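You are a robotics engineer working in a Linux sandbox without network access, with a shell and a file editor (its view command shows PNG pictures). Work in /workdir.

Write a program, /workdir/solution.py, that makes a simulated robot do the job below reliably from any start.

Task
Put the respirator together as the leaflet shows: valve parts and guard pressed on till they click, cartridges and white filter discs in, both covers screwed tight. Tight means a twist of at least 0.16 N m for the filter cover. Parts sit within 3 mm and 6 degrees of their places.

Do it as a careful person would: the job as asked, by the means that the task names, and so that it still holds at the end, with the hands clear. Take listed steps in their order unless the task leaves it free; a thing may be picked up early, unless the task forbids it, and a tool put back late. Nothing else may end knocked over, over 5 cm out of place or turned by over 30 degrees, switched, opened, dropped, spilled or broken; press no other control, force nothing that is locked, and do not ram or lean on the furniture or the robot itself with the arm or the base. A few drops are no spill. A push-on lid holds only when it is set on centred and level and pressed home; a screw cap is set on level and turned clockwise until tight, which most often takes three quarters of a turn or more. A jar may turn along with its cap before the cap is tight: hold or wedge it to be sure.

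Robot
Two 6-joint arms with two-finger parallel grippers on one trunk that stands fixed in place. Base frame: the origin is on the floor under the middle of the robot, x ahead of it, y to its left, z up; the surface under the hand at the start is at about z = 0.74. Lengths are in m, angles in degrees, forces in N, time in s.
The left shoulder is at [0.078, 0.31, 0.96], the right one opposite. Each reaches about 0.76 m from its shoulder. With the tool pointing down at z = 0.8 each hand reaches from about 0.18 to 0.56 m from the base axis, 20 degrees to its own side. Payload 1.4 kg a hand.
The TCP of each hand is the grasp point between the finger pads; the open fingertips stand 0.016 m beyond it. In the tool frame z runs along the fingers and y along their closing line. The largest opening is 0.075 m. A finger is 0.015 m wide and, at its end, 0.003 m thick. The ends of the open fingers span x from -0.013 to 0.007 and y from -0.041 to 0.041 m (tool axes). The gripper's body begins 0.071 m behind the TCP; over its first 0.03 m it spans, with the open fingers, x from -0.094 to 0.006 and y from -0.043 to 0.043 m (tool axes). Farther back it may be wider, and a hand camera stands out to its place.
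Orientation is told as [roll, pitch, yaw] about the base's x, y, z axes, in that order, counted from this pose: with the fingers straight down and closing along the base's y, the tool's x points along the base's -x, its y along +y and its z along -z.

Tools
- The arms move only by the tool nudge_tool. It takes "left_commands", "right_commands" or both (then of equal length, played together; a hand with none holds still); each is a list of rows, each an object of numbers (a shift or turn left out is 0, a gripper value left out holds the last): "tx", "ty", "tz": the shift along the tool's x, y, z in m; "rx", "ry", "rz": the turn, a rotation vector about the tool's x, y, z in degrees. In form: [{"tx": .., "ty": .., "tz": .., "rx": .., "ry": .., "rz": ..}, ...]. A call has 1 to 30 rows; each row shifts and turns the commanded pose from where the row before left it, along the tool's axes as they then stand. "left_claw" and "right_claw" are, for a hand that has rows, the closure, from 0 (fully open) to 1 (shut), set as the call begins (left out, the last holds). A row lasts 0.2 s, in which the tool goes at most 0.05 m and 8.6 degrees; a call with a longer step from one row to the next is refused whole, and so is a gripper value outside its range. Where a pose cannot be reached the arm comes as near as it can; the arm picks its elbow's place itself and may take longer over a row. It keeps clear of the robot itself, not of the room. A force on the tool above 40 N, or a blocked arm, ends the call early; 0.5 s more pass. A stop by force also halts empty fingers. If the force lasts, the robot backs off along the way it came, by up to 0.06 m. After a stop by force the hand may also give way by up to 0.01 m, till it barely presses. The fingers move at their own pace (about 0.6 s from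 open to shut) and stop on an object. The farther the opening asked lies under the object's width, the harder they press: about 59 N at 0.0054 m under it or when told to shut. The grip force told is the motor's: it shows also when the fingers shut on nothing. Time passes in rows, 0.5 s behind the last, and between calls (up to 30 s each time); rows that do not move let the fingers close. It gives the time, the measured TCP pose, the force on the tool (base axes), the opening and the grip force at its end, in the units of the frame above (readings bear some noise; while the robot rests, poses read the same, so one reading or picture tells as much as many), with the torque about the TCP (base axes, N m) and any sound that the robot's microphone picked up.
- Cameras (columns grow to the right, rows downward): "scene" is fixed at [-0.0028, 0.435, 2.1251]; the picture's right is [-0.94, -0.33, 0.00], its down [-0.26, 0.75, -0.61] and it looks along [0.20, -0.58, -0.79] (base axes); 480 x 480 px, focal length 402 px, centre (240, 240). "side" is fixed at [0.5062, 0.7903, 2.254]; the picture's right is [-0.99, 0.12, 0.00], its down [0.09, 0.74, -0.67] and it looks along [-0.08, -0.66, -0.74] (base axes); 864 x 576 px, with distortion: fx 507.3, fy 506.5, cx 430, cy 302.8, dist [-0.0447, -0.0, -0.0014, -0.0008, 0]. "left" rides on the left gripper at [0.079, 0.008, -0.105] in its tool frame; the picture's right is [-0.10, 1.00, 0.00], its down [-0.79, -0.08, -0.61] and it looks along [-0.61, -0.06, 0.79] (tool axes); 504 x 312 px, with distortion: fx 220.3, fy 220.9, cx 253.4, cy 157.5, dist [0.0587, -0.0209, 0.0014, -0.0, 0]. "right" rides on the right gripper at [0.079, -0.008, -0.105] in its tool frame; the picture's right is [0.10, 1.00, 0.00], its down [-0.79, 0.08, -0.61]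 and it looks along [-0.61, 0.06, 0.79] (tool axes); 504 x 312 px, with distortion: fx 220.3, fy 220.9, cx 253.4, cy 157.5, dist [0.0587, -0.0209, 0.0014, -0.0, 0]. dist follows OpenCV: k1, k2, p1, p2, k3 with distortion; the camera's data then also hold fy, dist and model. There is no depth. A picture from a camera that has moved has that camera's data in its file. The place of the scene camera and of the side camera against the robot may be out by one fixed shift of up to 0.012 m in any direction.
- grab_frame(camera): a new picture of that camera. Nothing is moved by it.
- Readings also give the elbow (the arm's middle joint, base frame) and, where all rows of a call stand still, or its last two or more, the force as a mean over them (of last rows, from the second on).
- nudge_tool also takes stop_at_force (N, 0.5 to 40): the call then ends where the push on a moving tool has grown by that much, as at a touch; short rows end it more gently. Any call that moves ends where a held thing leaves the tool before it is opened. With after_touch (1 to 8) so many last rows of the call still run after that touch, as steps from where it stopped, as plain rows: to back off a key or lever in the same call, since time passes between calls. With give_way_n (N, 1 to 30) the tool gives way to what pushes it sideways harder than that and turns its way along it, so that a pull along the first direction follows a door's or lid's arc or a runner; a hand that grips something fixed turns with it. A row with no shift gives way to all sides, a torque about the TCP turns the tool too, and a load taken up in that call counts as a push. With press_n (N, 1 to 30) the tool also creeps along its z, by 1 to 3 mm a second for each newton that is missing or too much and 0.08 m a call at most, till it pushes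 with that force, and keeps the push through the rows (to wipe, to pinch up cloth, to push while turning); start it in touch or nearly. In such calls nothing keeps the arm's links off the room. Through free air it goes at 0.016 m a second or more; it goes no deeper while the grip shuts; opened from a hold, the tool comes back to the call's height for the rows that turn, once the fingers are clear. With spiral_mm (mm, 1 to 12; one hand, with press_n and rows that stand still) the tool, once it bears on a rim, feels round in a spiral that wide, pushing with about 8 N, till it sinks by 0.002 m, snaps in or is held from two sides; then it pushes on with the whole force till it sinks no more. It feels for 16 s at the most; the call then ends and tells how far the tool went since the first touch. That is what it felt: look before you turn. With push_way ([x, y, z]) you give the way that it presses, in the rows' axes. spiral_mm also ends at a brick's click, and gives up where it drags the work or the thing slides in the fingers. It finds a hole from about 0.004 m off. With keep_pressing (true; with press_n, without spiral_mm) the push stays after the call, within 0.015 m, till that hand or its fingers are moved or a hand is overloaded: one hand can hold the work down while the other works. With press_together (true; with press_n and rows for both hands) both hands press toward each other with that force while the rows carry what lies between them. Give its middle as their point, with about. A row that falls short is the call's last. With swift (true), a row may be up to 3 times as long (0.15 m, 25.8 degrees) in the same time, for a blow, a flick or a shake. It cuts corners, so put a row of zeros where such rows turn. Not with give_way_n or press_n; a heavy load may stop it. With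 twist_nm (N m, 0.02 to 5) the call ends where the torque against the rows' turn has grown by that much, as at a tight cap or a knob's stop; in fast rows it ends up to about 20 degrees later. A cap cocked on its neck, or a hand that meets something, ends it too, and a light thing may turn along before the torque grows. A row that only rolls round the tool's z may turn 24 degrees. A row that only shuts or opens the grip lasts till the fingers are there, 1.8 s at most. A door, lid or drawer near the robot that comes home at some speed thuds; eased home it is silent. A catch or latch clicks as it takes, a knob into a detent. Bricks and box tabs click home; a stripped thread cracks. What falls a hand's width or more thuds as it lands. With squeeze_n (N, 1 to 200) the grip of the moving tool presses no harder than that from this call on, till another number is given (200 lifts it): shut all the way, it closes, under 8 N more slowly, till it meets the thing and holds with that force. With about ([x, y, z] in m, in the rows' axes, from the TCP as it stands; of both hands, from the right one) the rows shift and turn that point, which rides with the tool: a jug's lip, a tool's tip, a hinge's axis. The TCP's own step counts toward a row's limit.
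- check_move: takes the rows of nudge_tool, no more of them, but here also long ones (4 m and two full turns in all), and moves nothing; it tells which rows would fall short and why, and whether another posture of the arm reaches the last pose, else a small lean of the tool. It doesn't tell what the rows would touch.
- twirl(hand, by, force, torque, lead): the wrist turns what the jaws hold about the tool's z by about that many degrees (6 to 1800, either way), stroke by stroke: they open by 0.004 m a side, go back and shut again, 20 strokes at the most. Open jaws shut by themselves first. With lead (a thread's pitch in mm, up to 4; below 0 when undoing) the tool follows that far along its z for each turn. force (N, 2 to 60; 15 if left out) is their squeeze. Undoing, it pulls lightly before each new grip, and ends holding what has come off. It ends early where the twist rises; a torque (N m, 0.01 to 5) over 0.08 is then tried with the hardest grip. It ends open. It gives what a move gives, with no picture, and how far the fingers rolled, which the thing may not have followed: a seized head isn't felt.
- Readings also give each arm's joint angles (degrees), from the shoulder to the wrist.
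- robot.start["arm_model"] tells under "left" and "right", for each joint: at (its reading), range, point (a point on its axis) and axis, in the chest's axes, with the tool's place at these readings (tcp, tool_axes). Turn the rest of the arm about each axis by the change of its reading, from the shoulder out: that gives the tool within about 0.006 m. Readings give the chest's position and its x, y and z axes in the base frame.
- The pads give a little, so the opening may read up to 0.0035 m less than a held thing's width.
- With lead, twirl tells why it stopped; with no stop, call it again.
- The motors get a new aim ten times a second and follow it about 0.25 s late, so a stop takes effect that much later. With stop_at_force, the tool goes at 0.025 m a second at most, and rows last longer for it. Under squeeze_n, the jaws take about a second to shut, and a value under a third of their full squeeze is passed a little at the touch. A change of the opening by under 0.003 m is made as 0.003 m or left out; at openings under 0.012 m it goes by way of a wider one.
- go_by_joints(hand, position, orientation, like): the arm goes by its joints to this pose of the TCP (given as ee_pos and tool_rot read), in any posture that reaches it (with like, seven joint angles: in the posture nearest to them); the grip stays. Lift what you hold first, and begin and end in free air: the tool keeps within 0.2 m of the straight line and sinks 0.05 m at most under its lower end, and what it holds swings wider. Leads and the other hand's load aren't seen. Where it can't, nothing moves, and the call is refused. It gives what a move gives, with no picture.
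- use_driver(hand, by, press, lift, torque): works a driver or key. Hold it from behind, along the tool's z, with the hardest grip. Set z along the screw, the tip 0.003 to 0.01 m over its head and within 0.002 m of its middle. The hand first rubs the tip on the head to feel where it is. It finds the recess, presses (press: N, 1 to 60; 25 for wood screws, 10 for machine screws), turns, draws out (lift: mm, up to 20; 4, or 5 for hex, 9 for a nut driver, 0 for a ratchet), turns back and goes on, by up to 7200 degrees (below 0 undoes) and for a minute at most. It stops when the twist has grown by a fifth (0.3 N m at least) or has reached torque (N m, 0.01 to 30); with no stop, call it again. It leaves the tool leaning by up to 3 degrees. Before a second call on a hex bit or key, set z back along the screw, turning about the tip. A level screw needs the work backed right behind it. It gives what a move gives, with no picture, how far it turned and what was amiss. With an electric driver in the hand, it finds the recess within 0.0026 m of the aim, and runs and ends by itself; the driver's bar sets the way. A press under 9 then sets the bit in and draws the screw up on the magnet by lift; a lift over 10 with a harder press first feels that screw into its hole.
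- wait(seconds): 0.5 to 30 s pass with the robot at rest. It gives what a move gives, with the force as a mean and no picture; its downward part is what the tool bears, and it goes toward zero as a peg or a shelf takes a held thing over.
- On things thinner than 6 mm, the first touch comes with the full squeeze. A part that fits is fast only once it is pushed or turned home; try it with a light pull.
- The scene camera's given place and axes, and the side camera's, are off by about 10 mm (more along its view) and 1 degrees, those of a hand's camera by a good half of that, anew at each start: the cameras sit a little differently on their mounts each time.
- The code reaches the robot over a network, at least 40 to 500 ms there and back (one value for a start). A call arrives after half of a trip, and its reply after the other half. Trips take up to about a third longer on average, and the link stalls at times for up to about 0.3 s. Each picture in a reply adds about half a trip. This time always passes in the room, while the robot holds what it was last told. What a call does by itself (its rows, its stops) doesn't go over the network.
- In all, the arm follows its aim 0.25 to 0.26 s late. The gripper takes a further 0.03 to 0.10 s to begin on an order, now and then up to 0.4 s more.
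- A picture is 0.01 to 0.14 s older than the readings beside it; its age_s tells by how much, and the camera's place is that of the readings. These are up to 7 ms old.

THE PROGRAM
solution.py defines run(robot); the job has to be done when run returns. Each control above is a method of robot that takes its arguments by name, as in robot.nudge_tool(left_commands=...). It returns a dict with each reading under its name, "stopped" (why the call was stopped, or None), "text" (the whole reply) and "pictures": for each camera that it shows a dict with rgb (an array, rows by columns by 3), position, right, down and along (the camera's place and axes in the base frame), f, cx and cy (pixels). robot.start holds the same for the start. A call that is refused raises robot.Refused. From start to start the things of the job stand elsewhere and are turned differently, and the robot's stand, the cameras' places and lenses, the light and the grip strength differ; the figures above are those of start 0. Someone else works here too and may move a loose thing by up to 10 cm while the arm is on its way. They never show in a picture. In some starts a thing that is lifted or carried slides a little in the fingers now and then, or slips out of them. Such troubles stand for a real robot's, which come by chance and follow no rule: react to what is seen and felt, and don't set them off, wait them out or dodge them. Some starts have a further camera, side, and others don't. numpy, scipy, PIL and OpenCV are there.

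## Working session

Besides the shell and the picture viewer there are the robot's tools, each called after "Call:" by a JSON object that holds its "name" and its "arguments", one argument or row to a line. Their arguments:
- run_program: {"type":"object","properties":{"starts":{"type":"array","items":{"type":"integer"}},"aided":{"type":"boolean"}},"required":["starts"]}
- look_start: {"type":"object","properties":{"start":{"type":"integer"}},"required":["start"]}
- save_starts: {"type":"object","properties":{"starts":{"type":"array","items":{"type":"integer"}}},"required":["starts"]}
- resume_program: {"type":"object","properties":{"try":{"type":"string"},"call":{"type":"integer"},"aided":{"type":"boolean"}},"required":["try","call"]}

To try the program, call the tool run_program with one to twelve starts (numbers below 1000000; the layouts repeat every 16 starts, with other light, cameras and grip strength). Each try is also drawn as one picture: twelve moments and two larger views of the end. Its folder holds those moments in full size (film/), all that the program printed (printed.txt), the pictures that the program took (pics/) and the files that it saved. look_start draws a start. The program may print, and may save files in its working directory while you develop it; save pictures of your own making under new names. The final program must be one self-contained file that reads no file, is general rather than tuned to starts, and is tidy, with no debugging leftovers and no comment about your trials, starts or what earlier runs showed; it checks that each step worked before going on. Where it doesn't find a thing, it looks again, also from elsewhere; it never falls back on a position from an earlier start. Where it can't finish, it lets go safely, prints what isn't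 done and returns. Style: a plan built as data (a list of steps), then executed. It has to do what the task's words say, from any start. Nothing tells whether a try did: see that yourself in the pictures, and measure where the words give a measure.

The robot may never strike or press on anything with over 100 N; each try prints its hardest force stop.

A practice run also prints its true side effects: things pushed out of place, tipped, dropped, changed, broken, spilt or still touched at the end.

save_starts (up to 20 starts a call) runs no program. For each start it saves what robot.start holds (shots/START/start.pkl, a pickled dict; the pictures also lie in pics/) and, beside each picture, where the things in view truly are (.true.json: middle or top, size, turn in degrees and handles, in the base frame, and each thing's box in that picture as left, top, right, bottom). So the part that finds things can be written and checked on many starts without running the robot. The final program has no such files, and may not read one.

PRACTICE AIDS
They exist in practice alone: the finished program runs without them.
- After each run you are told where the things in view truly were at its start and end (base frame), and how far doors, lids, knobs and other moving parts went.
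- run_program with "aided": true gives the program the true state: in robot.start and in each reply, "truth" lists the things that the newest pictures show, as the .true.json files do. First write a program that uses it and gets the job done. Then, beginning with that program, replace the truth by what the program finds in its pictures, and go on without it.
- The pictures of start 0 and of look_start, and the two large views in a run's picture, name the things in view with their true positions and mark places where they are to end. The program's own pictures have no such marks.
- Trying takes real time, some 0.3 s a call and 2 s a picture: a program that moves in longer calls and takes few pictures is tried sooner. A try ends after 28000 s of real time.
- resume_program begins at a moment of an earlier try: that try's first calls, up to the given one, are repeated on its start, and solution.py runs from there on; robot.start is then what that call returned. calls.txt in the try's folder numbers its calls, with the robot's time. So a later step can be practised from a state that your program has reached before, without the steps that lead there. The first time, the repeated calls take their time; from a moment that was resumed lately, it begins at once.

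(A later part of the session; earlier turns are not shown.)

View /workdir/start0/pics/000_side.png

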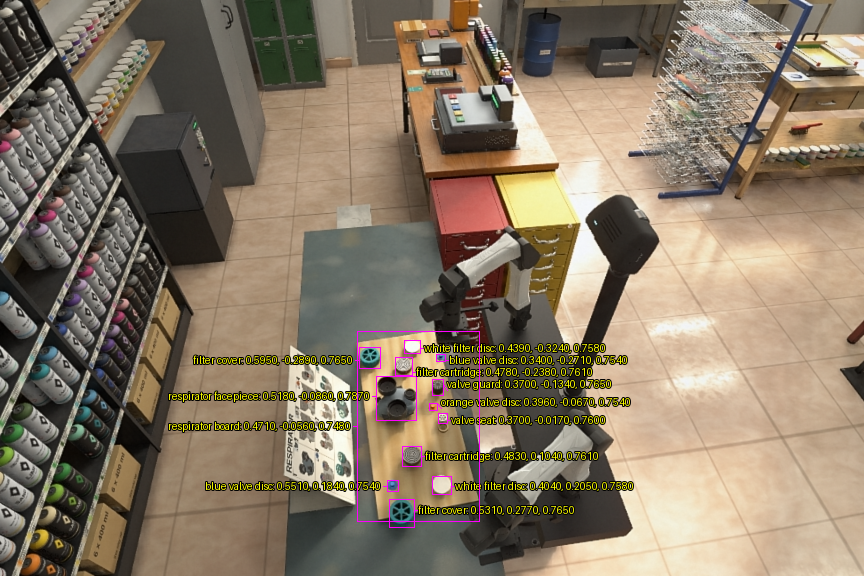

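```bash
cd /workdir && cat dev/m1.py; python3 dev/m1.py 2>&1 | head -230; cat dev/mont.py dev/crop.py; cat solution.py | tail -30
```

```text
import pickle, json, numpy as np, cv2, glob
for s in range(16):
    things={}
    for f in glob.glob(f'shots/{s}/pics/*.true.json'):
        for t in json.load(open(f))['things']:
            things[(t['name'],tuple(t['centre']))]=t
    st=pickle.load(open(f'shots/{s}/start.pkl','rb'))
    print('---',s,st['left_ee_pos'],st['right_ee_pos'],list(st['pictures']), st['pictures']['left']['rgb'].shape, st['pictures']['left']['f'], st['pictures']['scene']['f'], st['chest position'])
    for k in sorted(things):
        t=things[k]; print('  ',t['name'],t['centre'],t['size'],t['yaw'],t['tilt'],t['foot_top_z'],{a:b for a,b in t.items() if a not in('name','centre','size','yaw','tilt','foot_top_z','box')})
for cam in ['right','left']:
    ims=[pickle.load(open(f'shots/{s}/start.pkl','rb'))['pictures'][cam]['rgb'] for s in range(16)]
    ims=[cv2.resize(i,(504,312)) for i in ims]
    M=np.vstack([np.hstack(ims[i*4:i*4+4]) for i in range(4)])
    cv2.imwrite(f'dev/m_{cam}.png',M[...,::-1])
--- 0 [0.2759, 0.4448, 0.9869] [0.2885, -0.1664, 0.9878] ['scene', 'right', 'left', 'side'] (312, 504, 3) 220.3 401.6 [0.0, 0.0001, 0.9601]
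   blue valve disc [0.34, -0.271, 0.754] [0.032, 0.032, 0.012] 131.0 0 [0.748, 0.76] {}
   blue valve disc [0.551, 0.184, 0.754] [0.032, 0.032, 0.012] 152.0 0 [0.748, 0.76] {}
   filter cartridge [0.478, -0.238, 0.761] [0.058, 0.058, 0.026] 108.0 0 [0.748, 0.774] {}
   filter cartridge [0.483, 0.104, 0.761] [0.058, 0.058, 0.026] 92.0 0 [0.748, 0.774] {}
   filter cover [0.531, 0.277, 0.765] [0.07, 0.07, 0.033] 25.0 0 [0.748, 0.781] {}
   filter cover [0.595, -0.289, 0.765] [0.07, 0.07, 0.033] -137.0 0 [0.748, 0.781] {}
   orange valve disc [0.396, -0.067, 0.754] [0.027, 0.027, 0.012] 139.0 0 [0.748, 0.76] {}
   respirator board [0.471, -0.056, 0.748] [0.66, 0.3, 0.016] -86.0 0 [0.74, 0.756] {}
   respirator facepiece [0.518, -0.086, 0.787] [0.16, 0.143, 0.078] -74.0 0 [0.748, 0.826] {}
   valve guard [0.37, -0.134, 0.765] [0.04, 0.04, 0.034] -101.0 0 [0.748, 0.782] {}
   valve seat [0.37, -0.017, 0.76] [0.03, 0.03, 0.022] -7.0 5 [0.747, 0.772] {}
   white filter disc [0.404, 0.205, 0.758] [0.057, 0.057, 0.006] -86.0 0 [0.755, 0.761] {}
   white filter disc [0.439, -0.324, 0.758] [0.057, 0.057, 0.006] -86.0 0 [0.755, 0.761] {}
--- 1 [0.2643, 0.0668, 0.9876] [0.3293, -0.2166, 0.9871] ['scene', 'right', 'left', 'side'] (312, 504, 3) 220.3 659.4 [-0.0001, 0.0001, 0.9599]
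   blue valve disc [0.277, -0.356, 0.753] [0.032, 0.032, 0.012] -142.0 29 [0.737, 0.769] {}
   blue valve disc [0.574, -0.023, 0.752] [0.032, 0.032, 0.012] 136.0 24 [0.737, 0.767] {}
   filter cartridge [0.262, -0.056, 0.759] [0.058, 0.058, 0.026] 175.0 14 [0.739, 0.78] {}
   filter cartridge [0.265, -0.252, 0.759] [0.058, 0.058, 0.026] 141.0 13 [0.737, 0.78] {}
   filter cover [0.5, 0.193, 0.763] [0.07, 0.07, 0.033] 21.0 11 [0.738, 0.788] {}
   filter cover [0.592, -0.428, 0.763] [0.07, 0.07, 0.033] -96.0 11 [0.739, 0.787] {}
   orange valve disc [0.323, -0.153, 0.754] [0.027, 0.027, 0.012] -88.0 0 [0.748, 0.76] {}
   respirator board [0.423, -0.15, 0.748] [0.66, 0.3, 0.016] -88.0 0 [0.74, 0.756] {}
   respirator facepiece [0.472, -0.148, 0.787] [0.16, 0.143, 0.078] -88.0 0 [0.748, 0.826] {}
   respirator leaflet [0.707, -0.15, 0.873] [0.42, 0.193, 0.265] -90.0 0 [0.74, 1.005] {}
   valve guard [0.346, -0.217, 0.765] [0.04, 0.04, 0.034] 89.0 0 [0.748, 0.782] {}
   valve seat [0.337, -0.051, 0.76] [0.03, 0.03, 0.022] -16.0 5 [0.748, 0.772] {}
   white filter disc [0.364, 0.114, 0.758] [0.057, 0.057, 0.006] -88.0 0 [0.755, 0.761] {}
   white filter disc [0.383, -0.416, 0.758] [0.057, 0.057, 0.006] -88.0 0 [0.755, 0.761] {}
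--- 2 [0.2729, 0.0249, 0.988] [0.3341, -0.209, 0.9869] ['scene', 'right', 'left', 'side'] (312, 504, 3) 220.3 532.0 [-0.0, 0.0001, 0.9598]
   blue valve disc [0.308, -0.132, 0.75] [0.032, 0.032, 0.012] 64.0 18 [0.738, 0.763] {}
   blue valve disc [0.62, -0.38, 0.754] [0.032, 0.032, 0.012] -85.0 0 [0.748, 0.76] {}
   filter cartridge [0.3, 0.007, 0.758] [0.058, 0.058, 0.026] 91.0 10 [0.74, 0.776] {}
   filter cartridge [0.469, -0.299, 0.761] [0.058, 0.058, 0.026] -60.0 0 [0.748, 0.774] {}
   filter cover [0.334, -0.298, 0.765] [0.07, 0.07, 0.033] 157.0 0 [0.748, 0.781] {}
   filter cover [0.573, 0.13, 0.765] [0.07, 0.07, 0.033] 98.0 0 [0.748, 0.781] {}
   orange valve disc [0.382, -0.128, 0.754] [0.027, 0.027, 0.012] -32.0 0 [0.748, 0.76] {}
   respirator board [0.47, -0.15, 0.748] [0.66, 0.3, 0.016] -90.0 0 [0.74, 0.756] {}
   respirator facepiece [0.519, -0.15, 0.787] [0.16, 0.143, 0.078] -90.0 0 [0.748, 0.826] {}
   valve guard [0.397, -0.208, 0.765] [0.04, 0.04, 0.034] 14.0 0 [0.748, 0.782] {}
   valve seat [0.412, -0.051, 0.759] [0.03, 0.03, 0.022] -65.0 0 [0.748, 0.77] {}
   white filter disc [0.42, -0.415, 0.758] [0.057, 0.057, 0.006] -90.0 0 [0.755, 0.761] {}
   white filter disc [0.42, 0.115, 0.758] [0.057, 0.057, 0.006] -90.0 0 [0.755, 0.761] {}
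--- 3 [0.3327, 0.2097, 0.9863] [0.2656, -0.0596, 0.9873] ['scene', 'right', 'left', 'side'] (312, 504, 3) 220.3 335.5 [-0.0, 0.0001, 0.9601]
   blue valve disc [0.278, 0.198, 0.754] [0.032, 0.032, 0.012] -135.0 0 [0.748, 0.76] {}
   blue valve disc [0.509, -0.261, 0.754] [0.032, 0.032, 0.012] -31.0 0 [0.748, 0.76] {}
   filter cartridge [0.556, -0.144, 0.761] [0.058, 0.058, 0.026] 72.0 0 [0.748, 0.774] {}
   filter cartridge [0.579, 0.31, 0.758] [0.058, 0.058, 0.026] 158.0 11 [0.738, 0.778] {}
   filter cover [0.258, -0.084, 0.762] [0.07, 0.07, 0.033] 79.0 10 [0.739, 0.786] {}
   filter cover [0.341, 0.361, 0.761] [0.07, 0.07, 0.033] -94.0 8 [0.74, 0.783] {}
   orange valve disc [0.32, 0.004, 0.754] [0.027, 0.027, 0.012] -88.0 0 [0.748, 0.76] {}
   respirator board [0.42, 0.007, 0.748] [0.66, 0.3, 0.016] -88.0 0 [0.74, 0.756] {}
   respirator facepiece [0.469, 0.009, 0.787] [0.16, 0.143, 0.078] -88.0 0 [0.748, 0.826] {}
   valve guard [0.358, -0.068, 0.765] [0.04, 0.04, 0.034] 113.0 0 [0.748, 0.782] {}
   valve seat [0.341, 0.052, 0.759] [0.03, 0.03, 0.022] -92.0 0 [0.748, 0.77] {}
   white filter disc [0.363, 0.271, 0.758] [0.057, 0.057, 0.006] -88.0 0 [0.755, 0.761] {}
   white filter disc [0.378, -0.259, 0.758] [0.057, 0.057, 0.006] -88.0 0 [0.755, 0.761] {}
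--- 4 [0.2869, 0.1696, 1.0078] [0.3124, -0.1146, 0.9873] ['scene', 'right', 'left', 'side'] (312, 504, 3) 220.3 620.5 [-0.0001, -0.0001, 0.9602]
   blue valve disc [0.33, -0.265, 0.754] [0.032, 0.032, 0.012] -170.0 0 [0.748, 0.76] {}
   blue valve disc [0.43, 0.129, 0.754] [0.032, 0.032, 0.012] 93.0 0 [0.748, 0.76] {}
   filter cartridge [0.303, -0.173, 0.758] [0.058, 0.058, 0.026] -52.0 10 [0.738, 0.777] {}
   filter cartridge [0.532, 0.142, 0.761] [0.058, 0.058, 0.026] 20.0 0 [0.748, 0.774] {}
   filter cover [0.532, -0.132, 0.765] [0.07, 0.07, 0.033] 65.0 0 [0.748, 0.781] {}
   filter cover [0.551, 0.318, 0.765] [0.07, 0.07, 0.033] 161.0 0 [0.748, 0.781] {}
   orange valve disc [0.374, 0.034, 0.754] [0.027, 0.027, 0.012] -114.0 0 [0.748, 0.76] {}
   respirator board [0.474, 0.011, 0.748] [0.66, 0.3, 0.016] -90.0 0 [0.74, 0.756] {}
   respirator facepiece [0.522, 0.011, 0.787] [0.16, 0.143, 0.078] -90.0 0 [0.748, 0.826] {}
   valve guard [0.402, -0.052, 0.765] [0.04, 0.04, 0.034] -147.0 0 [0.748, 0.782] {}
   valve seat [0.379, 0.086, 0.761] [0.03, 0.03, 0.022] -90.0 0 [0.75, 0.772] {}
   white filter disc [0.423, -0.254, 0.758] [0.057, 0.057, 0.006] -90.0 0 [0.755, 0.761] {}
   white filter disc [0.424, 0.276, 0.758] [0.057, 0.057, 0.006] -90.0 0 [0.755, 0.761] {}
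--- 5 [0.2704, 0.046, 0.9875] [0.3372, -0.2048, 0.987] ['scene', 'right', 'left', 'side'] (312, 504, 3) 220.3 609.3 [0.0001, 0.0001, 0.96]
   blue valve disc [0.291, 0.141, 0.754] [0.032, 0.032, 0.012] 29.0 0 [0.748, 0.76] {}
   blue valve disc [0.577, -0.139, 0.752] [0.032, 0.032, 0.012] 113.0 24 [0.737, 0.766] {}
   filter cartridge [0.404, -0.454, 0.757] [0.058, 0.058, 0.026] -39.0 9 [0.738, 0.777] {}
   filter cartridge [0.512, 0.045, 0.761] [0.058, 0.058, 0.026] -99.0 0 [0.748, 0.774] {}
   filter cover [0.484, 0.217, 0.765] [0.07, 0.07, 0.033] -124.0 0 [0.748, 0.781] {}
   filter cover [0.538, -0.343, 0.765] [0.07, 0.07, 0.033] -90.0 0 [0.748, 0.781] {}
   orange valve disc [0.338, -0.093, 0.754] [0.027, 0.027, 0.012] -126.0 0 [0.748, 0.76] {}
   respirator board [0.42, -0.1, 0.748] [0.66, 0.3, 0.016] -90.0 0 [0.74, 0.756] {}
   respirator facepiece [0.469, -0.1, 0.787] [0.16, 0.143, 0.078] -90.0 0 [0.748, 0.826] {}
   respirator leaflet [0.713, -0.096, 0.873] [0.42, 0.193, 0.265] -91.0 0 [0.74, 1.005] {}
   valve guard [0.305, -0.168, 0.765] [0.04, 0.04, 0.034] -12.0 0 [0.748, 0.782] {}
   valve seat [0.352, -0.013, 0.76] [0.03, 0.03, 0.022] -100.0 5 [0.747, 0.773] {}
   white filter disc [0.37, -0.365, 0.758] [0.057, 0.057, 0.006] -90.0 0 [0.755, 0.761] {}
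   white filter disc [0.37, 0.165, 0.758] [0.057, 0.057, 0.006] -90.0 0 [0.755, 0.761] {}
--- 6 [0.2898, 0.1662, 1.0163] [0.2695, -0.0485, 0.9878] ['scene', 'right', 'left', 'side'] (312, 504, 3) 220.3 449.5 [-0.0001, 0.0002, 0.9598]
   blue valve disc [0.268, 0.221, 0.754] [0.032, 0.032, 0.012] 87.0 0 [0.748, 0.76] {}
   blue valve disc [0.509, 0.154, 0.754] [0.032, 0.032, 0.012] 132.0 0 [0.748, 0.76] {}
   filter cartridge [0.296, 0.385, 0.759] [0.058, 0.058, 0.026] 176.0 14 [0.739, 0.779] {}
   filter cartridge [0.49, -0.09, 0.761] [0.058, 0.058, 0.026] -90.0 0 [0.748, 0.774] {}
   filter cover [0.503, 0.345, 0.765] [0.07, 0.07, 0.033] -19.0 0 [0.748, 0.781] {}
   filter cover [0.521, -0.218, 0.765] [0.07, 0.07, 0.033] 83.0 0 [0.748, 0.781] {}
   orange valve disc [0.381, 0.144, 0.754] [0.027, 0.027, 0.012] 175.0 0 [0.748, 0.76] {}
   respirator board [0.415, 0.046, 0.748] [0.66, 0.3, 0.016] -91.0 0 [0.74, 0.756] {}
   respirator facepiece [0.471, 0.035, 0.787] [0.16, 0.143, 0.078] -177.0 0 [0.748, 0.826] {}
   valve guard [0.319, -0.028, 0.765] [0.04, 0.04, 0.034] -91.0 0 [0.748, 0.782] {}
   valve seat [0.309, 0.068, 0.759] [0.03, 0.03, 0.022] 170.0 0 [0.748, 0.77] {}
   white filter disc [0.362, -0.219, 0.758] [0.057, 0.057, 0.006] -91.0 0 [0.755, 0.761] {}
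   white filter disc [0.368, 0.311, 0.758] [0.057, 0.057, 0.006] -91.0 0 [0.755, 0.761] {}
--- 7 [0.3079, 0.1347, 0.9877] [0.2791, -0.1811, 1.0319] ['scene', 'right', 'left', 'side'] (312, 504, 3) 220.3 389.7 [0.0, -0.0, 0.9599]
   blue valve disc [0.302, 0.028, 0.746] [0.032, 0.032, 0.012] -164.0 0 [0.74, 0.752] {}
   blue valve disc [0.461, -0.426, 0.746] [0.032, 0.032, 0.012] 93.0 0 [0.74, 0.752] {}
   filter cartridge [0.372, -0.224, 0.761] [0.058, 0.058, 0.026] -114.0 0 [0.748, 0.774] {}
   filter cartridge [0.481, 0.075, 0.761] [0.058, 0.058, 0.026] -79.0 0 [0.748, 0.774] {}
   filter cover [0.451, 0.308, 0.761] [0.07, 0.07, 0.033] 72.0 8 [0.739, 0.783] {}
   filter cover [0.641, -0.325, 0.762] [0.07, 0.07, 0.033] -130.0 9 [0.738, 0.786] {}
   orange valve disc [0.383, -0.07, 0.754] [0.027, 0.027, 0.012] -5.0 0 [0.748, 0.76] {}
   respirator board [0.47, -0.05, 0.748] [0.66, 0.3, 0.016] -90.0 0 [0.74, 0.756] {}
   respirator facepiece [0.506, -0.087, 0.787] [0.16, 0.143, 0.078] 91.0 0 [0.748, 0.826] {}
   valve guard [0.375, -0.125, 0.765] [0.04, 0.04, 0.034] -90.0 0 [0.748, 0.782] {}
   valve seat [0.4, 0.044, 0.76] [0.03, 0.03, 0.022] 140.0 5 [0.747, 0.772] {}
   white filter disc [0.42, -0.315, 0.758] [0.057, 0.057, 0.006] -90.0 0 [0.755, 0.761] {}
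   white filter disc [0.42, 0.215, 0.758] [0.057, 0.057, 0.006] -90.0 0 [0.755, 0.761] {}
--- 8 [0.271, 0.041, 0.9884] [0.2923, -0.167, 1.0285] ['scene', 'right', 'left', 'side'] (312, 504, 3) 220.3 544.6 [0.0001, -0.0001, 0.9602]
   blue valve disc [0.299, -0.243, 0.754] [0.032, 0.032, 0.012] 105.0 0 [0.748, 0.76] {}
   blue valve disc [0.577, -0.078, 0.752] [0.032, 0.032, 0.012] 105.0 23 [0.738, 0.765] {}
   filter cartridge [0.277, -0.37, 0.761] [0.058, 0.058, 0.026] 174.0 0 [0.748, 0.774] {}
   filter cartridge [0.52, 0.127, 0.761] [0.058, 0.058, 0.026] -48.0 0 [0.748, 0.774] {}
   filter cover [0.534, 0.25, 0.762] [0.07, 0.07, 0.033] 47.0 9 [0.738, 0.786] {}
   filter cover [0.566, -0.422, 0.762] [0.07, 0.07, 0.033] 96.0 9 [0.738, 0.786] {}
   orange valve disc [0.32, -0.1, 0.754] [0.027, 0.027, 0.012] -90.0 0 [0.748, 0.76] {}
   respirator board [0.42, -0.1, 0.748] [0.66, 0.3, 0.016] -90.0 0 [0.74, 0.756] {}
   respirator facepiece [0.443, -0.118, 0.787] [0.16, 0.143, 0.078] -178.0 0 [0.748, 0.826] {}
   valve guard [0.325, -0.175, 0.765] [0.04, 0.04, 0.034] -90.0 0 [0.748, 0.782] {}
   valve seat [0.325, -0.025, 0.761] [0.03, 0.03, 0.022] -90.0 0 [0.75, 0.772] {}
   white filter disc [0.37, -0.365, 0.758] [0.057, 0.057, 0.006] -90.0 0 [0.755, 0.761] {}
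   white filter disc [0.37, 0.165, 0.758] [0.057, 0.057, 0.006] -90.0 0 [0.755, 0.761] {}
--- 9 [0.2615, 0.0771, 1.0089] [0.3178, -0.2322, 0.9867] ['scene', 'right', 'left', 'side'] (312, 504, 3) 220.3 514.0 [0.0, 0.0, 0.9598]
   blue valve disc [0.195, -0.2, 0.746] [0.032, 0.032, 0.012] 128.0 0 [0.74, 0.752] {}
   blue valve disc [0.391, 0.027, 0.754] [0.032, 0.032, 0.012] 73.0 0 [0.748, 0.76] {}
   filter cartridge [0.244, -0.281, 0.761] [0.058, 0.058, 0.026] 140.0 0 [0.748, 0.774] {}
   filter cartridge [0.504, 0.068, 0.761] [0.058, 0.058, 0.026] 151.0 0 [0.748, 0.774] {}
   filter cover [0.293, -0.473, 0.757] [0.07, 0.07, 0.033] 118.0 0 [0.74, 0.773] {}
   filter cover [0.316, 0.31, 0.757] [0.07, 0.07, 0.033] -143.0 0 [0.74, 0.773] {}
   orange valve disc [0.283, -0.095, 0.754] [0.027, 0.027, 0.012] -89.0 0 [0.748, 0.76] {}
   respirator board [0.383, -0.093, 0.748] [0.66, 0.3, 0.016] -89.0 0 [0.74, 0.756] {}
   respirator facepiece [0.431, -0.092, 0.787] [0.16, 0.143, 0.078] -89.0 0 [0.748, 0.826] {}
   respirator leaflet [0.657, -0.117, 0.873] [0.42, 0.193, 0.265] -89.0 0 [0.74, 1.005] {}
   valve guard [0.289, -0.169, 0.765] [0.04, 0.04, 0.034] -89.0 0 [0.748, 0.782] {}
   valve seat [0.299, -0.048, 0.759] [0.03, 0.03, 0.022] 4.0 0 [0.748, 0.77] {}
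   white filter disc [0.328, 0.171, 0.758] [0.057, 0.057, 0.006] -89.0 0 [0.755, 0.761] {}
   white filter disc [0.338, -0.359, 0.758] [0.057, 0.057, 0.006] -89.0 0 [0.755, 0.761] {}
--- 10 [0.2998, 0.1451, 1.0214] [0.2551, -0.0976, 1.0295] ['scene', 'right', 'left', 'side'] (312, 504, 3) 220.3 558.6 [0.0, -0.0002, 0.9599]
   blue valve disc [0.357, 0.106, 0.754] [0.032, 0.032, 0.012] -141.0 0 [0.748, 0.76] {}
   blue valve disc [0.663, -0.335, 0.754] [0.032, 0.032, 0.012] 144.0 0 [0.748, 0.76] {}
   filter cartridge [0.39, -0.19, 0.761] [0.058, 0.058, 0.026] 178.0 0 [0.748, 0.774] {}
   filter cartridge [0.635, 0.17, 0.761] [0.058, 0.058, 0.026] 109.0 0 [0.748, 0.774] {}
   filter cover [0.551, -0.223, 0.765] [0.07, 0.07, 0.033] -108.0 0 [0.748, 0.781] {}
   filter cover [0.578, 0.296, 0.763] [0.07, 0.07, 0.033] 49.0 11 [0.737, 0.789] {}
   orange valve disc [0.404, -0.05, 0.754] [0.027, 0.027, 0.012] -88.0 0 [0.748, 0.76] {}
   respirator board [0.504, -0.046, 0.748] [0.66, 0.3, 0.016] -88.0 0 [0.74, 0.756] {}
   respirator facepiece [0.539, -0.024, 0.787] [0.16, 0.143, 0.078] 73.0 0 [0.748, 0.826] {}
   valve guard [0.412, -0.125, 0.765] [0.04, 0.04, 0.034] -88.0 0 [0.748, 0.782] {}
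   valve seat [0.406, 0.025, 0.761] [0.03, 0.03, 0.022] -88.0 0 [0.75, 0.772] {}
   white filter disc [0.444, 0.217, 0.758] [0.057, 0.057, 0.006] -88.0 0 [0.755, 0.761] {}
   white filter disc [0.464, -0.313, 0.758] [0.057, 0.057, 0.006] -88.0 0 [0.755, 0.761] {}
--- 11 [0.2686, 0.0539, 1.0121] [0.2887, -0.1667, 0.9868] ['scene', 'right', 'left', 'side'] (312, 504, 3) 220.3 325.0 [-0.0001, -0.0001, 0.9598]
   blue valve disc [0.335, -0.293, 0.754] [0.032, 0.032, 0.012] -118.0 0 [0.748, 0.76] {}
   blue valve disc [0.403, 0.033, 0.754] [0.032, 0.032, 0.012] 115.0 0 [0.748, 0.76] {}
   filter cartridge [0.44, -0.279, 0.761] [0.058, 0.058, 0.026] -80.0 0 [0.748, 0.774] {}
   filter cartridge [0.557, 0.041, 0.761] [0.058, 0.058, 0.026] 20.0 0 [0.748, 0.774] {}
   filter cover [0.457, -0.371, 0.765] [0.07, 0.07, 0.033] -94.0 0 [0.748, 0.781] {}
   filter cover [0.488, 0.237, 0.763] [0.07, 0.07, 0.033] 120.0 11 [0.737, 0.789] {}
   orange valve disc [0.325, -0.09, 0.754] [0.027, 0.027, 0.012] -115.0 0 [0.748, 0.76] {}
   respirator board [0.407, -0.097, 0.748] [0.66, 0.3, 0.016] -94.0 0 [0.74, 0.756] {}
   respirator facepiece [0.456, -0.101, 0.787] [0.16, 0.143, 0.078] -94.0 0 [0.748, 0.826] {}
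   respirator leaflet [0.71, -0.114, 0.873] [0.42, 0.193, 0.265] -90.0 0 [0.74, 1.005] {}
   valve guard [0.309, -0.145, 0.765] [0.04, 0.04, 0.034] -174.0 0 [0.748, 0.782] {}
   valve seat [0.318, -0.015, 0.761] [0.03, 0.03, 0.022] -94.0 0 [0.75, 0.772] {}
   white filter disc [0.338, -0.357, 0.758] [0.057, 0.057, 0.006] -94.0 0 [0.755, 0.761] {}
   white filter disc [0.377, 0.171, 0.758] [0.057, 0.057, 0.006] -94.0 0 [0.755, 0.761] {}
--- 12 [0.2671, 0.4549, 0.9853] [0.2599, -0.4705, 0.9861] ['scene', 'right', 'left', 'side'] (312, 504, 3) 220.3 400.6 [-0.0, -0.0, 0.9601]
   blue valve disc [0.406, 0.154, 0.754] [0.032, 0.032, 0.012] -155.0 0 [0.748, 0.76] {}
   blue valve disc [0.463, -0.239, 0.754] [0.032, 0.032, 0.012] -26.0 0 [0.748, 0.76] {}
   filter cartridge [0.506, 0.128, 0.761] [0.058, 0.058, 0.026] 102.0 0 [0.748, 0.774] {}
   filter cartridge [0.551, -0.198, 0.761] [0.058, 0.058, 0.026] 31.0 0 [0.748, 0.774] {}
   filter cover [0.559, 0.248, 0.765] [0.07, 0.07, 0.033] 19.0 0 [0.748, 0.781] {}
   filter cover [0.665, -0.337, 0.765] [0.07, 0.07, 0.033] -87.0 0 [0.748, 0.781] {}
   orange valve disc [0.463, -0.057, 0.754] [0.027, 0.027, 0.012] 180.0 0 [0.748, 0.76] {}
   respirator facepiece [0.594, -0.036, 0.787] [0.16, 0.143, 0.078] -58.0 0 [0.748, 0.826] {}
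   valve guard [0.408, -0.133, 0.765] [0.04, 0.04, 0.034] -137.0 0 [0.748, 0.782] {}
   valve seat [0.419, -0.022, 0.759] [0.03, 0.03, 0.022] 3.0 0 [0.748, 0.77] {}
   white filter disc [0.47, -0.315, 0.758] [0.057, 0.057, 0.006] -90.0 0 [0.755, 0.761] {}
   white filter disc [0.47, 0.215, 0.758] [0.057, 0.057, 0.006] -90.0 0 [0.755, 0.761] {}
--- 13 [0.3291, 0.2166, 0.9883] [0.282, -0.437, 1.019] ['scene', 'right', 'left', 'side'] (312, 504, 3) 220.3 512.7 [-0.0002, -0.0, 0.9602]
   blue valve disc [0.307, -0.176, 0.754] [0.032, 0.032, 0.012] 26.0 0 [0.748, 0.76] {}
   blue valve disc [0.431, 0.154, 0.754] [0.032, 0.032, 0.012] -161.0 0 [0.748, 0.76] {}
   filter cartridge [0.55, 0.179, 0.761] [0.058, 0.058, 0.026] -93.0 0 [0.748, 0.774] {}
   filter cartridge [0.572, -0.142, 0.761] [0.058, 0.058, 0.026] 89.0 0 [0.748, 0.774] {}
   filter cover [0.418, 0.409, 0.757] [0.07, 0.07, 0.033] -167.0 0 [0.74, 0.773] {}
   filter cover [0.582, -0.256, 0.765] [0.07, 0.07, 0.033] 31.0 0 [0.748, 0.781] {}
   orange valve disc [0.391, -0.007, 0.754] [0.027, 0.027, 0.012] 51.0 0 [0.748, 0.76] {}
   respirator board [0.445, 0.015, 0.748] [0.66, 0.3, 0.016] -89.0 0 [0.74, 0.756] {}
   respirator facepiece [0.518, 0.018, 0.787] [0.16, 0.143, 0.078] 106.0 0 [0.748, 0.826] {}
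   valve guard [0.356, -0.083, 0.765] [0.04, 0.04, 0.034] 152.0 0 [0.748, 0.782] {}
   valve seat [0.384, 0.089, 0.759] [0.03, 0.03, 0.022] -54.0 0 [0.748, 0.77] {}
   white filter disc [0.393, 0.28, 0.758] [0.057, 0.057, 0.006] -89.0 0 [0.755, 0.761] {}
   white filter disc [0.398, -0.25, 0.758] [0.057, 0.057, 0.006] -89.0 0 [0.755, 0.761] {}
--- 14 [0.3022, 0.138, 1.0197] [0.3149, -0.1122, 0.9882] ['scene', 'right', 'left', 'side'] (312, 504, 3) 220.3 619.8 [-0.0, -0.0, 0.9601]
   blue valve disc [0.377, -0.221, 0.754] [0.032, 0.032, 0.012] 71.0 0 [0.748, 0.76] {}
   blue valve disc [0.549, -0.282, 0.754] [0.032, 0.032, 0.012] 82.0 0 [0.748, 0.76] {}
   filter cartridge [0.266, 0.094, 0.758] [0.058, 0.058, 0.026] 89.0 11 [0.739, 0.776] {}
   filter cartridge [0.507, -0.193, 0.761] [0.058, 0.058, 0.026] -98.0 0 [0.748, 0.774] {}
   filter cover [0.301, -0.21, 0.765] [0.07, 0.07, 0.033] -111.0 0 [0.748, 0.781] {}
   filter cover [0.48, 0.217, 0.765] [0.07, 0.07, 0.033] -58.0 0 [0.748, 0.781] {}
   orange valve disc [0.326, -0.038, 0.754] [0.027, 0.027, 0.012] -93.0 0 [0.748, 0.76] {}
   respirator board [0.426, -0.044, 0.748] [0.66, 0.3, 0.016] -93.0 0 [0.74, 0.756] {}
   respirator facepiece [0.481, -0.027, 0.787] [0.16, 0.143, 0.078] -171.0 0 [0.748, 0.826] {}
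   respirator leaflet [0.712, -0.12, 0.873] [0.42, 0.193, 0.265] -91.0 0 [0.74, 1.005] {}
   valve guard [0.311, -0.126, 0.765] [0.04, 0.04, 0.034] 162.0 0 [0.748, 0.782] {}
   valve seat [0.334, 0.036, 0.761] [0.03, 0.03, 0.022] -93.0 0 [0.75, 0.772] {}
   white filter disc [0.362, -0.306, 0.758] [0.057, 0.057, 0.006] -93.0 0 [0.755, 0.761] {}
   white filter disc [0.389, 0.224, 0.758] [0.057, 0.057, 0.006] -93.0 0 [0.755, 0.761] {}
--- 15 [0.3085, 0.1252, 0.9878] [0.2428, -0.487, 0.9865] ['scene', 'right', 'left', 'side'] (312, 504, 3) 220.3 357.5 [-0.0001, -0.0001, 0.9601]
   blue valve disc [0.464, -0.432, 0.751] [0.032, 0.032, 0.012] -72.0 22 [0.738, 0.764] {}
   blue valve disc [0.667, 0.198, 0.754] [0.032, 0.032, 0.012] -139.0 0 [0.748, 0.76] {}
   filter cartridge [0.462, 0.075, 0.761] [0.058, 0.058, 0.026] -74.0 0 [0.748, 0.774] {}
   filter cartridge [0.465, -0.246, 0.761] [0.058, 0.058, 0.026] 80.0 0 [0.748, 0.774] {}
   filter cover [0.564, 0.255, 0.762] [0.07, 0.07, 0.033] -164.0 9 [0.739, 0.785] {}
   filter cover [0.62, -0.352, 0.765] [0.07, 0.07, 0.033] -34.0 0 [0.748, 0.781] {}
   orange valve disc [0.469, -0.108, 0.754] [0.027, 0.027, 0.012] 172.0 0 [0.748, 0.76] {}
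   respirator board [0.522, -0.095, 0.748] [0.66, 0.3, 0.016] -91.0 0 [0.74, 0.756] {}
   respirator facepiece [0.575, -0.112, 0.787] [0.16, 0.143, 0.078] -95.0 0 [0.748, 0.826] {}
   valve guard [0.452, -0.172, 0.765] [0.04, 0.04, 0.034] 159.0 0 [0.748, 0.782] {}
   valve seat [0.405, -0.093, 0.759] [0.03, 0.03, 0.022] 110.0 0 [0.748, 0.77] {}
   white filter disc [0.468, -0.359, 0.758] [0.057, 0.057, 0.006] -91.0 0 [0.755, 0.761] {}
   white filter disc [0.476, 0.171, 0.758] [0.057, 0.057, 0.006] -91.0 0 [0.755, 0.761] {}
import sys,cv2,numpy as np
# usage: mont.py out cols scale rot files...
out,cols,scale,rot=sys.argv[1],int(sys.argv[2]),float(sys.argv[3]),int(sys.argv[4])
ims=[]
for f in sys.argv[5:]:
    i=cv2.imread(f)
    if rot: i=i[::-1,::-1].copy()
    i=cv2.resize(i,None,fx=scale,fy=scale,interpolation=cv2.INTER_CUBIC if scale>=1 else cv2.INTER_AREA)
    cv2.putText(i,f.split('/')[-1][:-4],(4,14),0,0.5,(0,255,255),1)
    ims.append(i)
H=max(i.shape[0] for i in ims);W=max(i.shape[1] for i in ims)
ims=[cv2.copyMakeBorder(i,0,H-i.shape[0],0,W-i.shape[1],0) for i in ims]
while len(ims)%cols: ims.append(np.zeros_like(ims[0]))
cv2.imwrite(out,np.vstack([np.hstack(ims[i:i+cols]) for i in range(0,len(ims),cols)]))
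import sys,cv2,numpy as np
# usage: crop.py out cols scale gamma file:x0,y0,w,h ...
out,cols,scale,g=sys.argv[1],int(sys.argv[2]),float(sys.argv[3]),float(sys.argv[4])
ims=[]
for a in sys.argv[5:]:
    f,b=a.split(':'); x,y,w,h=map(int,b.split(','))
    i=cv2.imread(f)[y:y+h,x:x+w]
    i=(255*(i/255.)**g).astype(np.uint8)
    i=cv2.resize(i,None,fx=scale,fy=scale,interpolation=cv2.INTER_CUBIC)
    cv2.putText(i,f.split('/')[-1][:-4]+' '+b,(4,14),0,0.5,(0,0,255),1)
    ims.append(i)
H=max(i.shape[0] for i in ims);W=max(i.shape[1] for i in ims)
ims=[cv2.copyMakeBorder(i,0,H-i.shape[0],0,W-i.shape[1],0) for i in ims]
while len(ims)%cols: ims.append(np.zeros_like(ims[0]))
cv2.imwrite(out,np.vstack([np.hstack(ims[i:i+cols]) for i in range(0,len(ims),cols)]))
        p=np.array(p,float)
        rows=s.rows(p0,Ra,p,Rb,step)
        s.cmd[h]=(p,Rb)
        for i in range(0,len(rows),30):
            r=s.call('nudge_tool',**{h+'_commands':rows[i:i+30]},**kw)
        if not quiet: print('go',h,np.round(p,4),np.round(R2rpy(Rb),1),'err',np.round(1000*(r[h+'_ee_pos']-p),1),np.round(r[h+'_tool_rot']-R2rpy(Rb),1),r[h+'_ft_force'],r['stopped'],r['time'])
        return r
    def pic(s,c):
        r=s.call('grab_frame',camera=c); return r
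    def save(s): pickle.dump(s.log,open('log.pkl','wb'))
def run(robot):
    b=B(robot)
    rng=np.random.default_rng(2)
    h='right'
    b.go('left',[0.22,0.45,1.0],[0,0,0])
    P=np.array([0.43,-0.03,0.89]); R=rpy2R([0,0,10])
    b.go(h,P,R)
    q0=ik(h,P,R,qread(b.last,h))
    for k in range(20):
        p,Rr=fk(h,q0+np.radians(rng.choice([-1,1],6)*[2,2,2,2,3,4]))
        b.go(h,p,Rr,quiet=True); b.go(h,P,R,quiet=True); b.pic(h)
    for k in range(6):
        b.go(h,P+[0,0,0.01*(k+1)],R,quiet=True); b.pic(h)
    # fingers of the left hand seen by the right camera
    b.go(h,[0.36,-0.2,0.92],[0,-35,80])
    b.go('left',[0.36,0.03,0.90],[0,0,0])
    Rr=rpy2R([0,-35,80]); b.go(h,np.array([0.36,0.0,0.885])-Rr@[0.02,0,0.05],Rr); b.pic(h)
    for yaw,claw in ((0,1),(0,0.8),(-45,0.8),(-90,0.8),(-90,0),(-60,0)):
        b.go('left',[0.36,0.03,0.90],[0,0,yaw],left_claw=claw); b.pic(h); b.pic('left'); print(b.last['left_gripper_width'])
    b.save()
```

```bash
cd /workdir && ls runs/007_start14 runs/007_start14/pics | head -60; cat runs/007_start14/printed.txt | head -50
```

```text
runs/007_start14:
calls.txt
film
film.png
log.pkl
pics
printed.txt
solution.py

runs/007_start14/pics:
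000_left.json
000_left.png
000_right.json
000_right.png
000_scene.json
000_scene.png
000_side.json
000_side.png
003_right.json
003_right.png
006_right.json
006_right.png
008_right.json
008_right.png
011_right.json
011_right.png
013_right.json
013_right.png
015_right.json
015_right.png
018_right.json
018_right.png
020_right.json
020_right.png
023_right.json
023_right.png
025_right.json
025_right.png
028_right.json
028_right.png
030_right.json
030_right.png
032_right.json
032_right.png
035_right.json
035_right.png
037_right.json
037_right.png
040_right.json
040_right.png
043_right.json
043_right.png
045_right.json
045_right.png
047_right.json
047_right.png
050_right.json
050_right.png
052_right.json
052_right.png
go left [0.22 0.45 1.  ] [0. 0. 0.] err [-3.7 -2.1 -0.7] [0.  0.8 0.2] [-3.0, -3.1, -3.7] None 2.4
go right [ 0.3  -0.3   0.99] [0. 0. 0.] err [ 1.9  3.1 -0.6] [ 0.1  0.1 -0.4] [4.7, -0.5, 2.6] None 65.8
go right [ 0.22 -0.45  1.  ] [0. 0. 0.] err [-1.1  2.4 -0.6] [ 0.1  0.6 -0.4] [-2.5, 2.0, -3.2] None 67.4
go left [0.3  0.3  0.99] [0. 0. 0.] err [-2.2 -0.8 -4. ] [0.4 0.8 0.1] [-0.9, -0.7, -2.7] None 130.4
```

```bash
cd /workdir && python3 dev/mont.py dev/a.png 3 1.2 0 $(ls runs/007_start14/pics/*_right.png | sed -n '2,24p' | awk 'NR%2==1')
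```

```text
(no output)
```

View /workdir/dev/a.png

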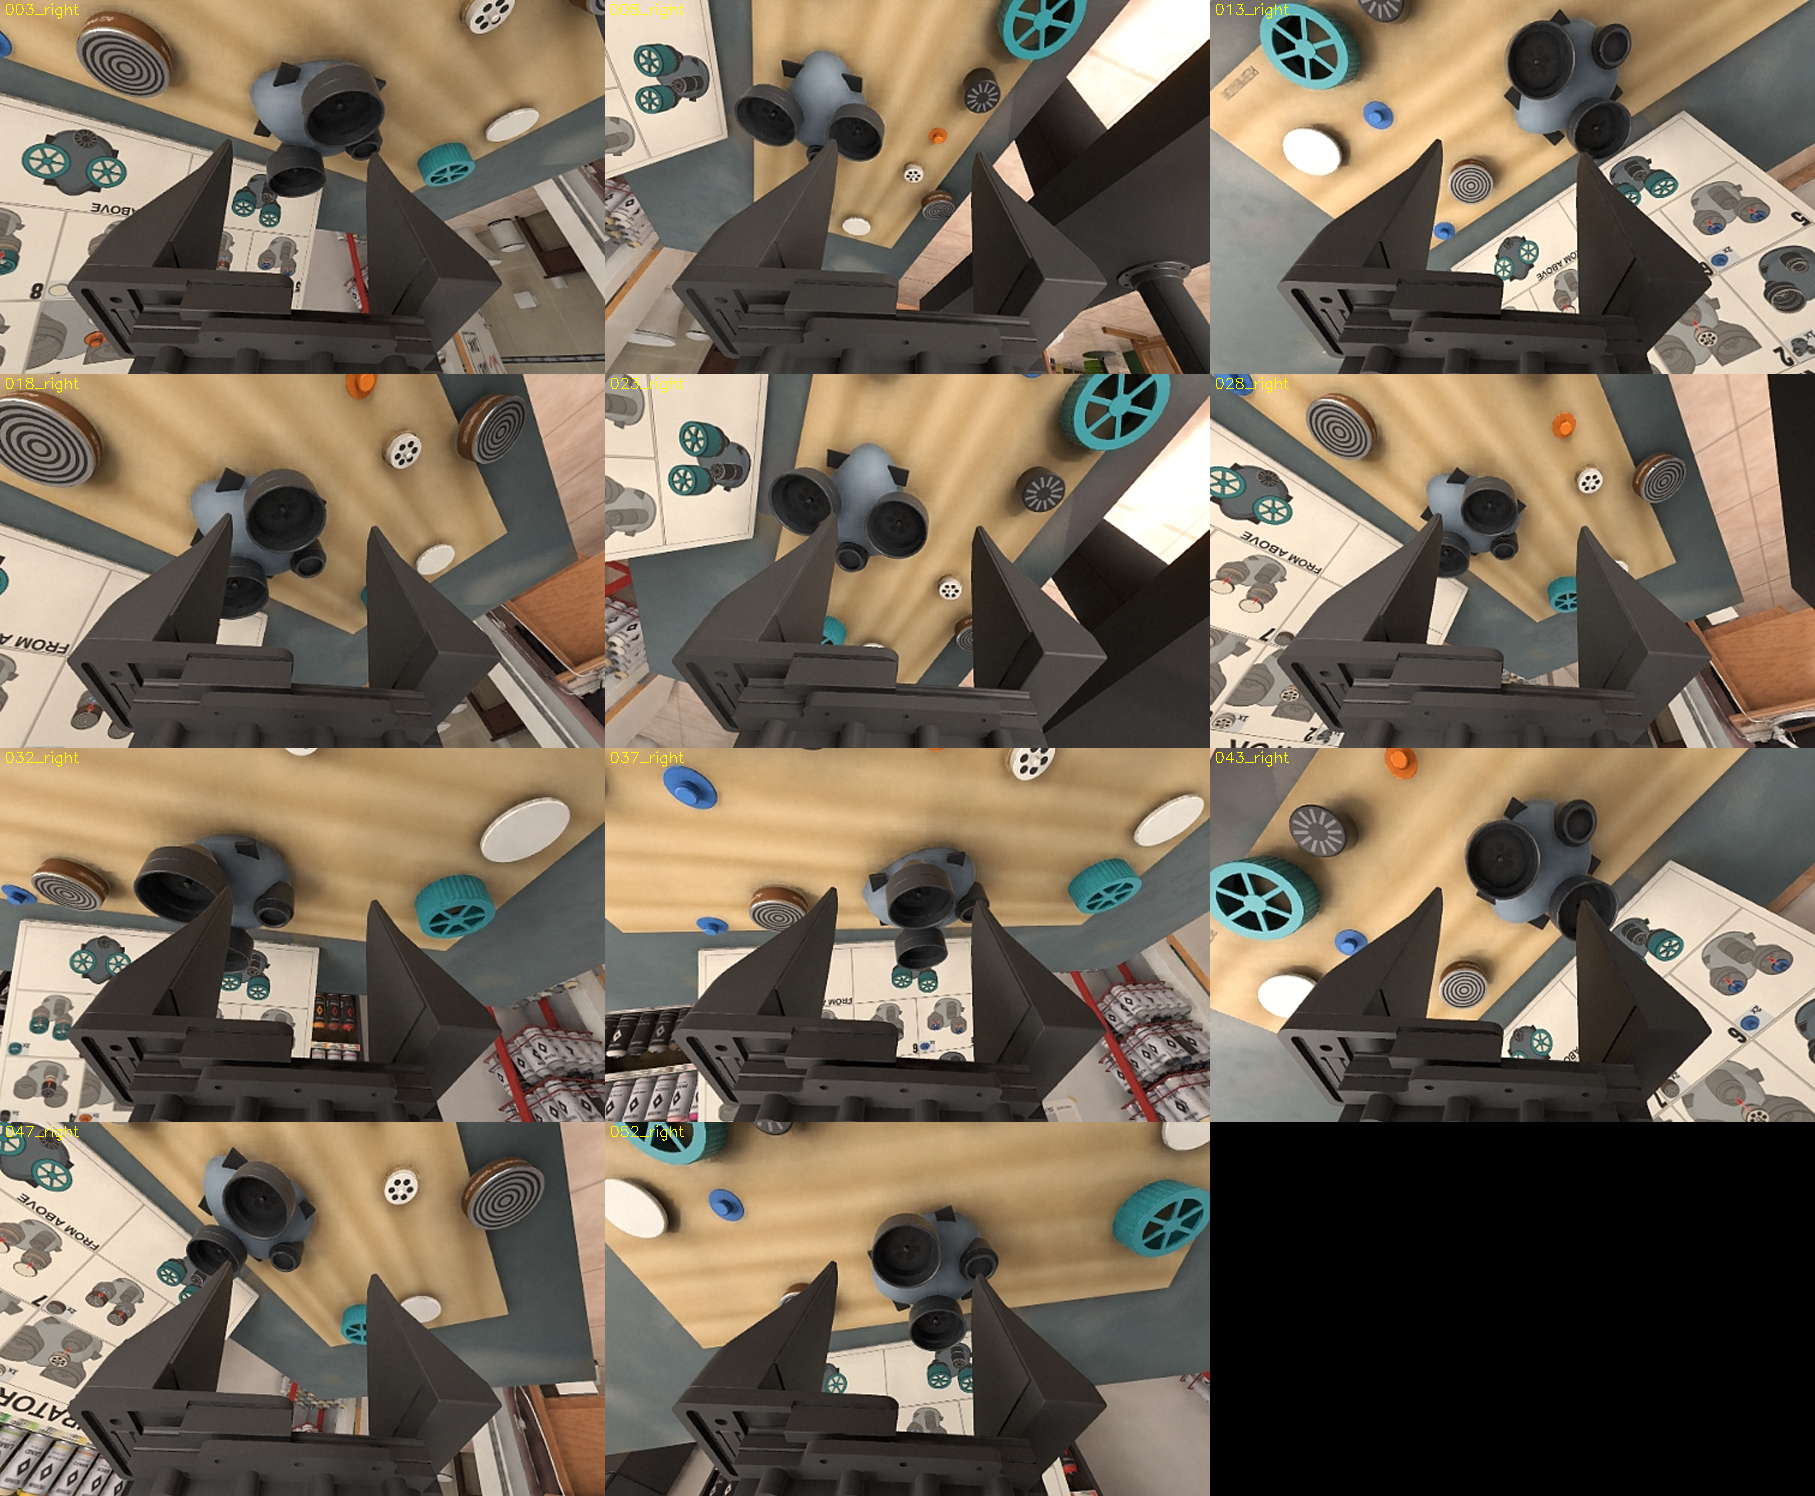

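```bash
cd /workdir && ls runs/008_start14/pics/*left.png; python3 dev/crop.py dev/a.png 2 2 0.6 $(ls runs/008_start14/pics/*left.png | sed -n '2,7p' | sed 's/$/:0,0,504,312/')
```

```text
runs/008_start14/pics/000_left.png
runs/008_start14/pics/091_left.png
runs/008_start14/pics/094_left.png
runs/008_start14/pics/097_left.png
runs/008_start14/pics/100_left.png
runs/008_start14/pics/104_left.png
runs/008_start14/pics/107_left.png
```

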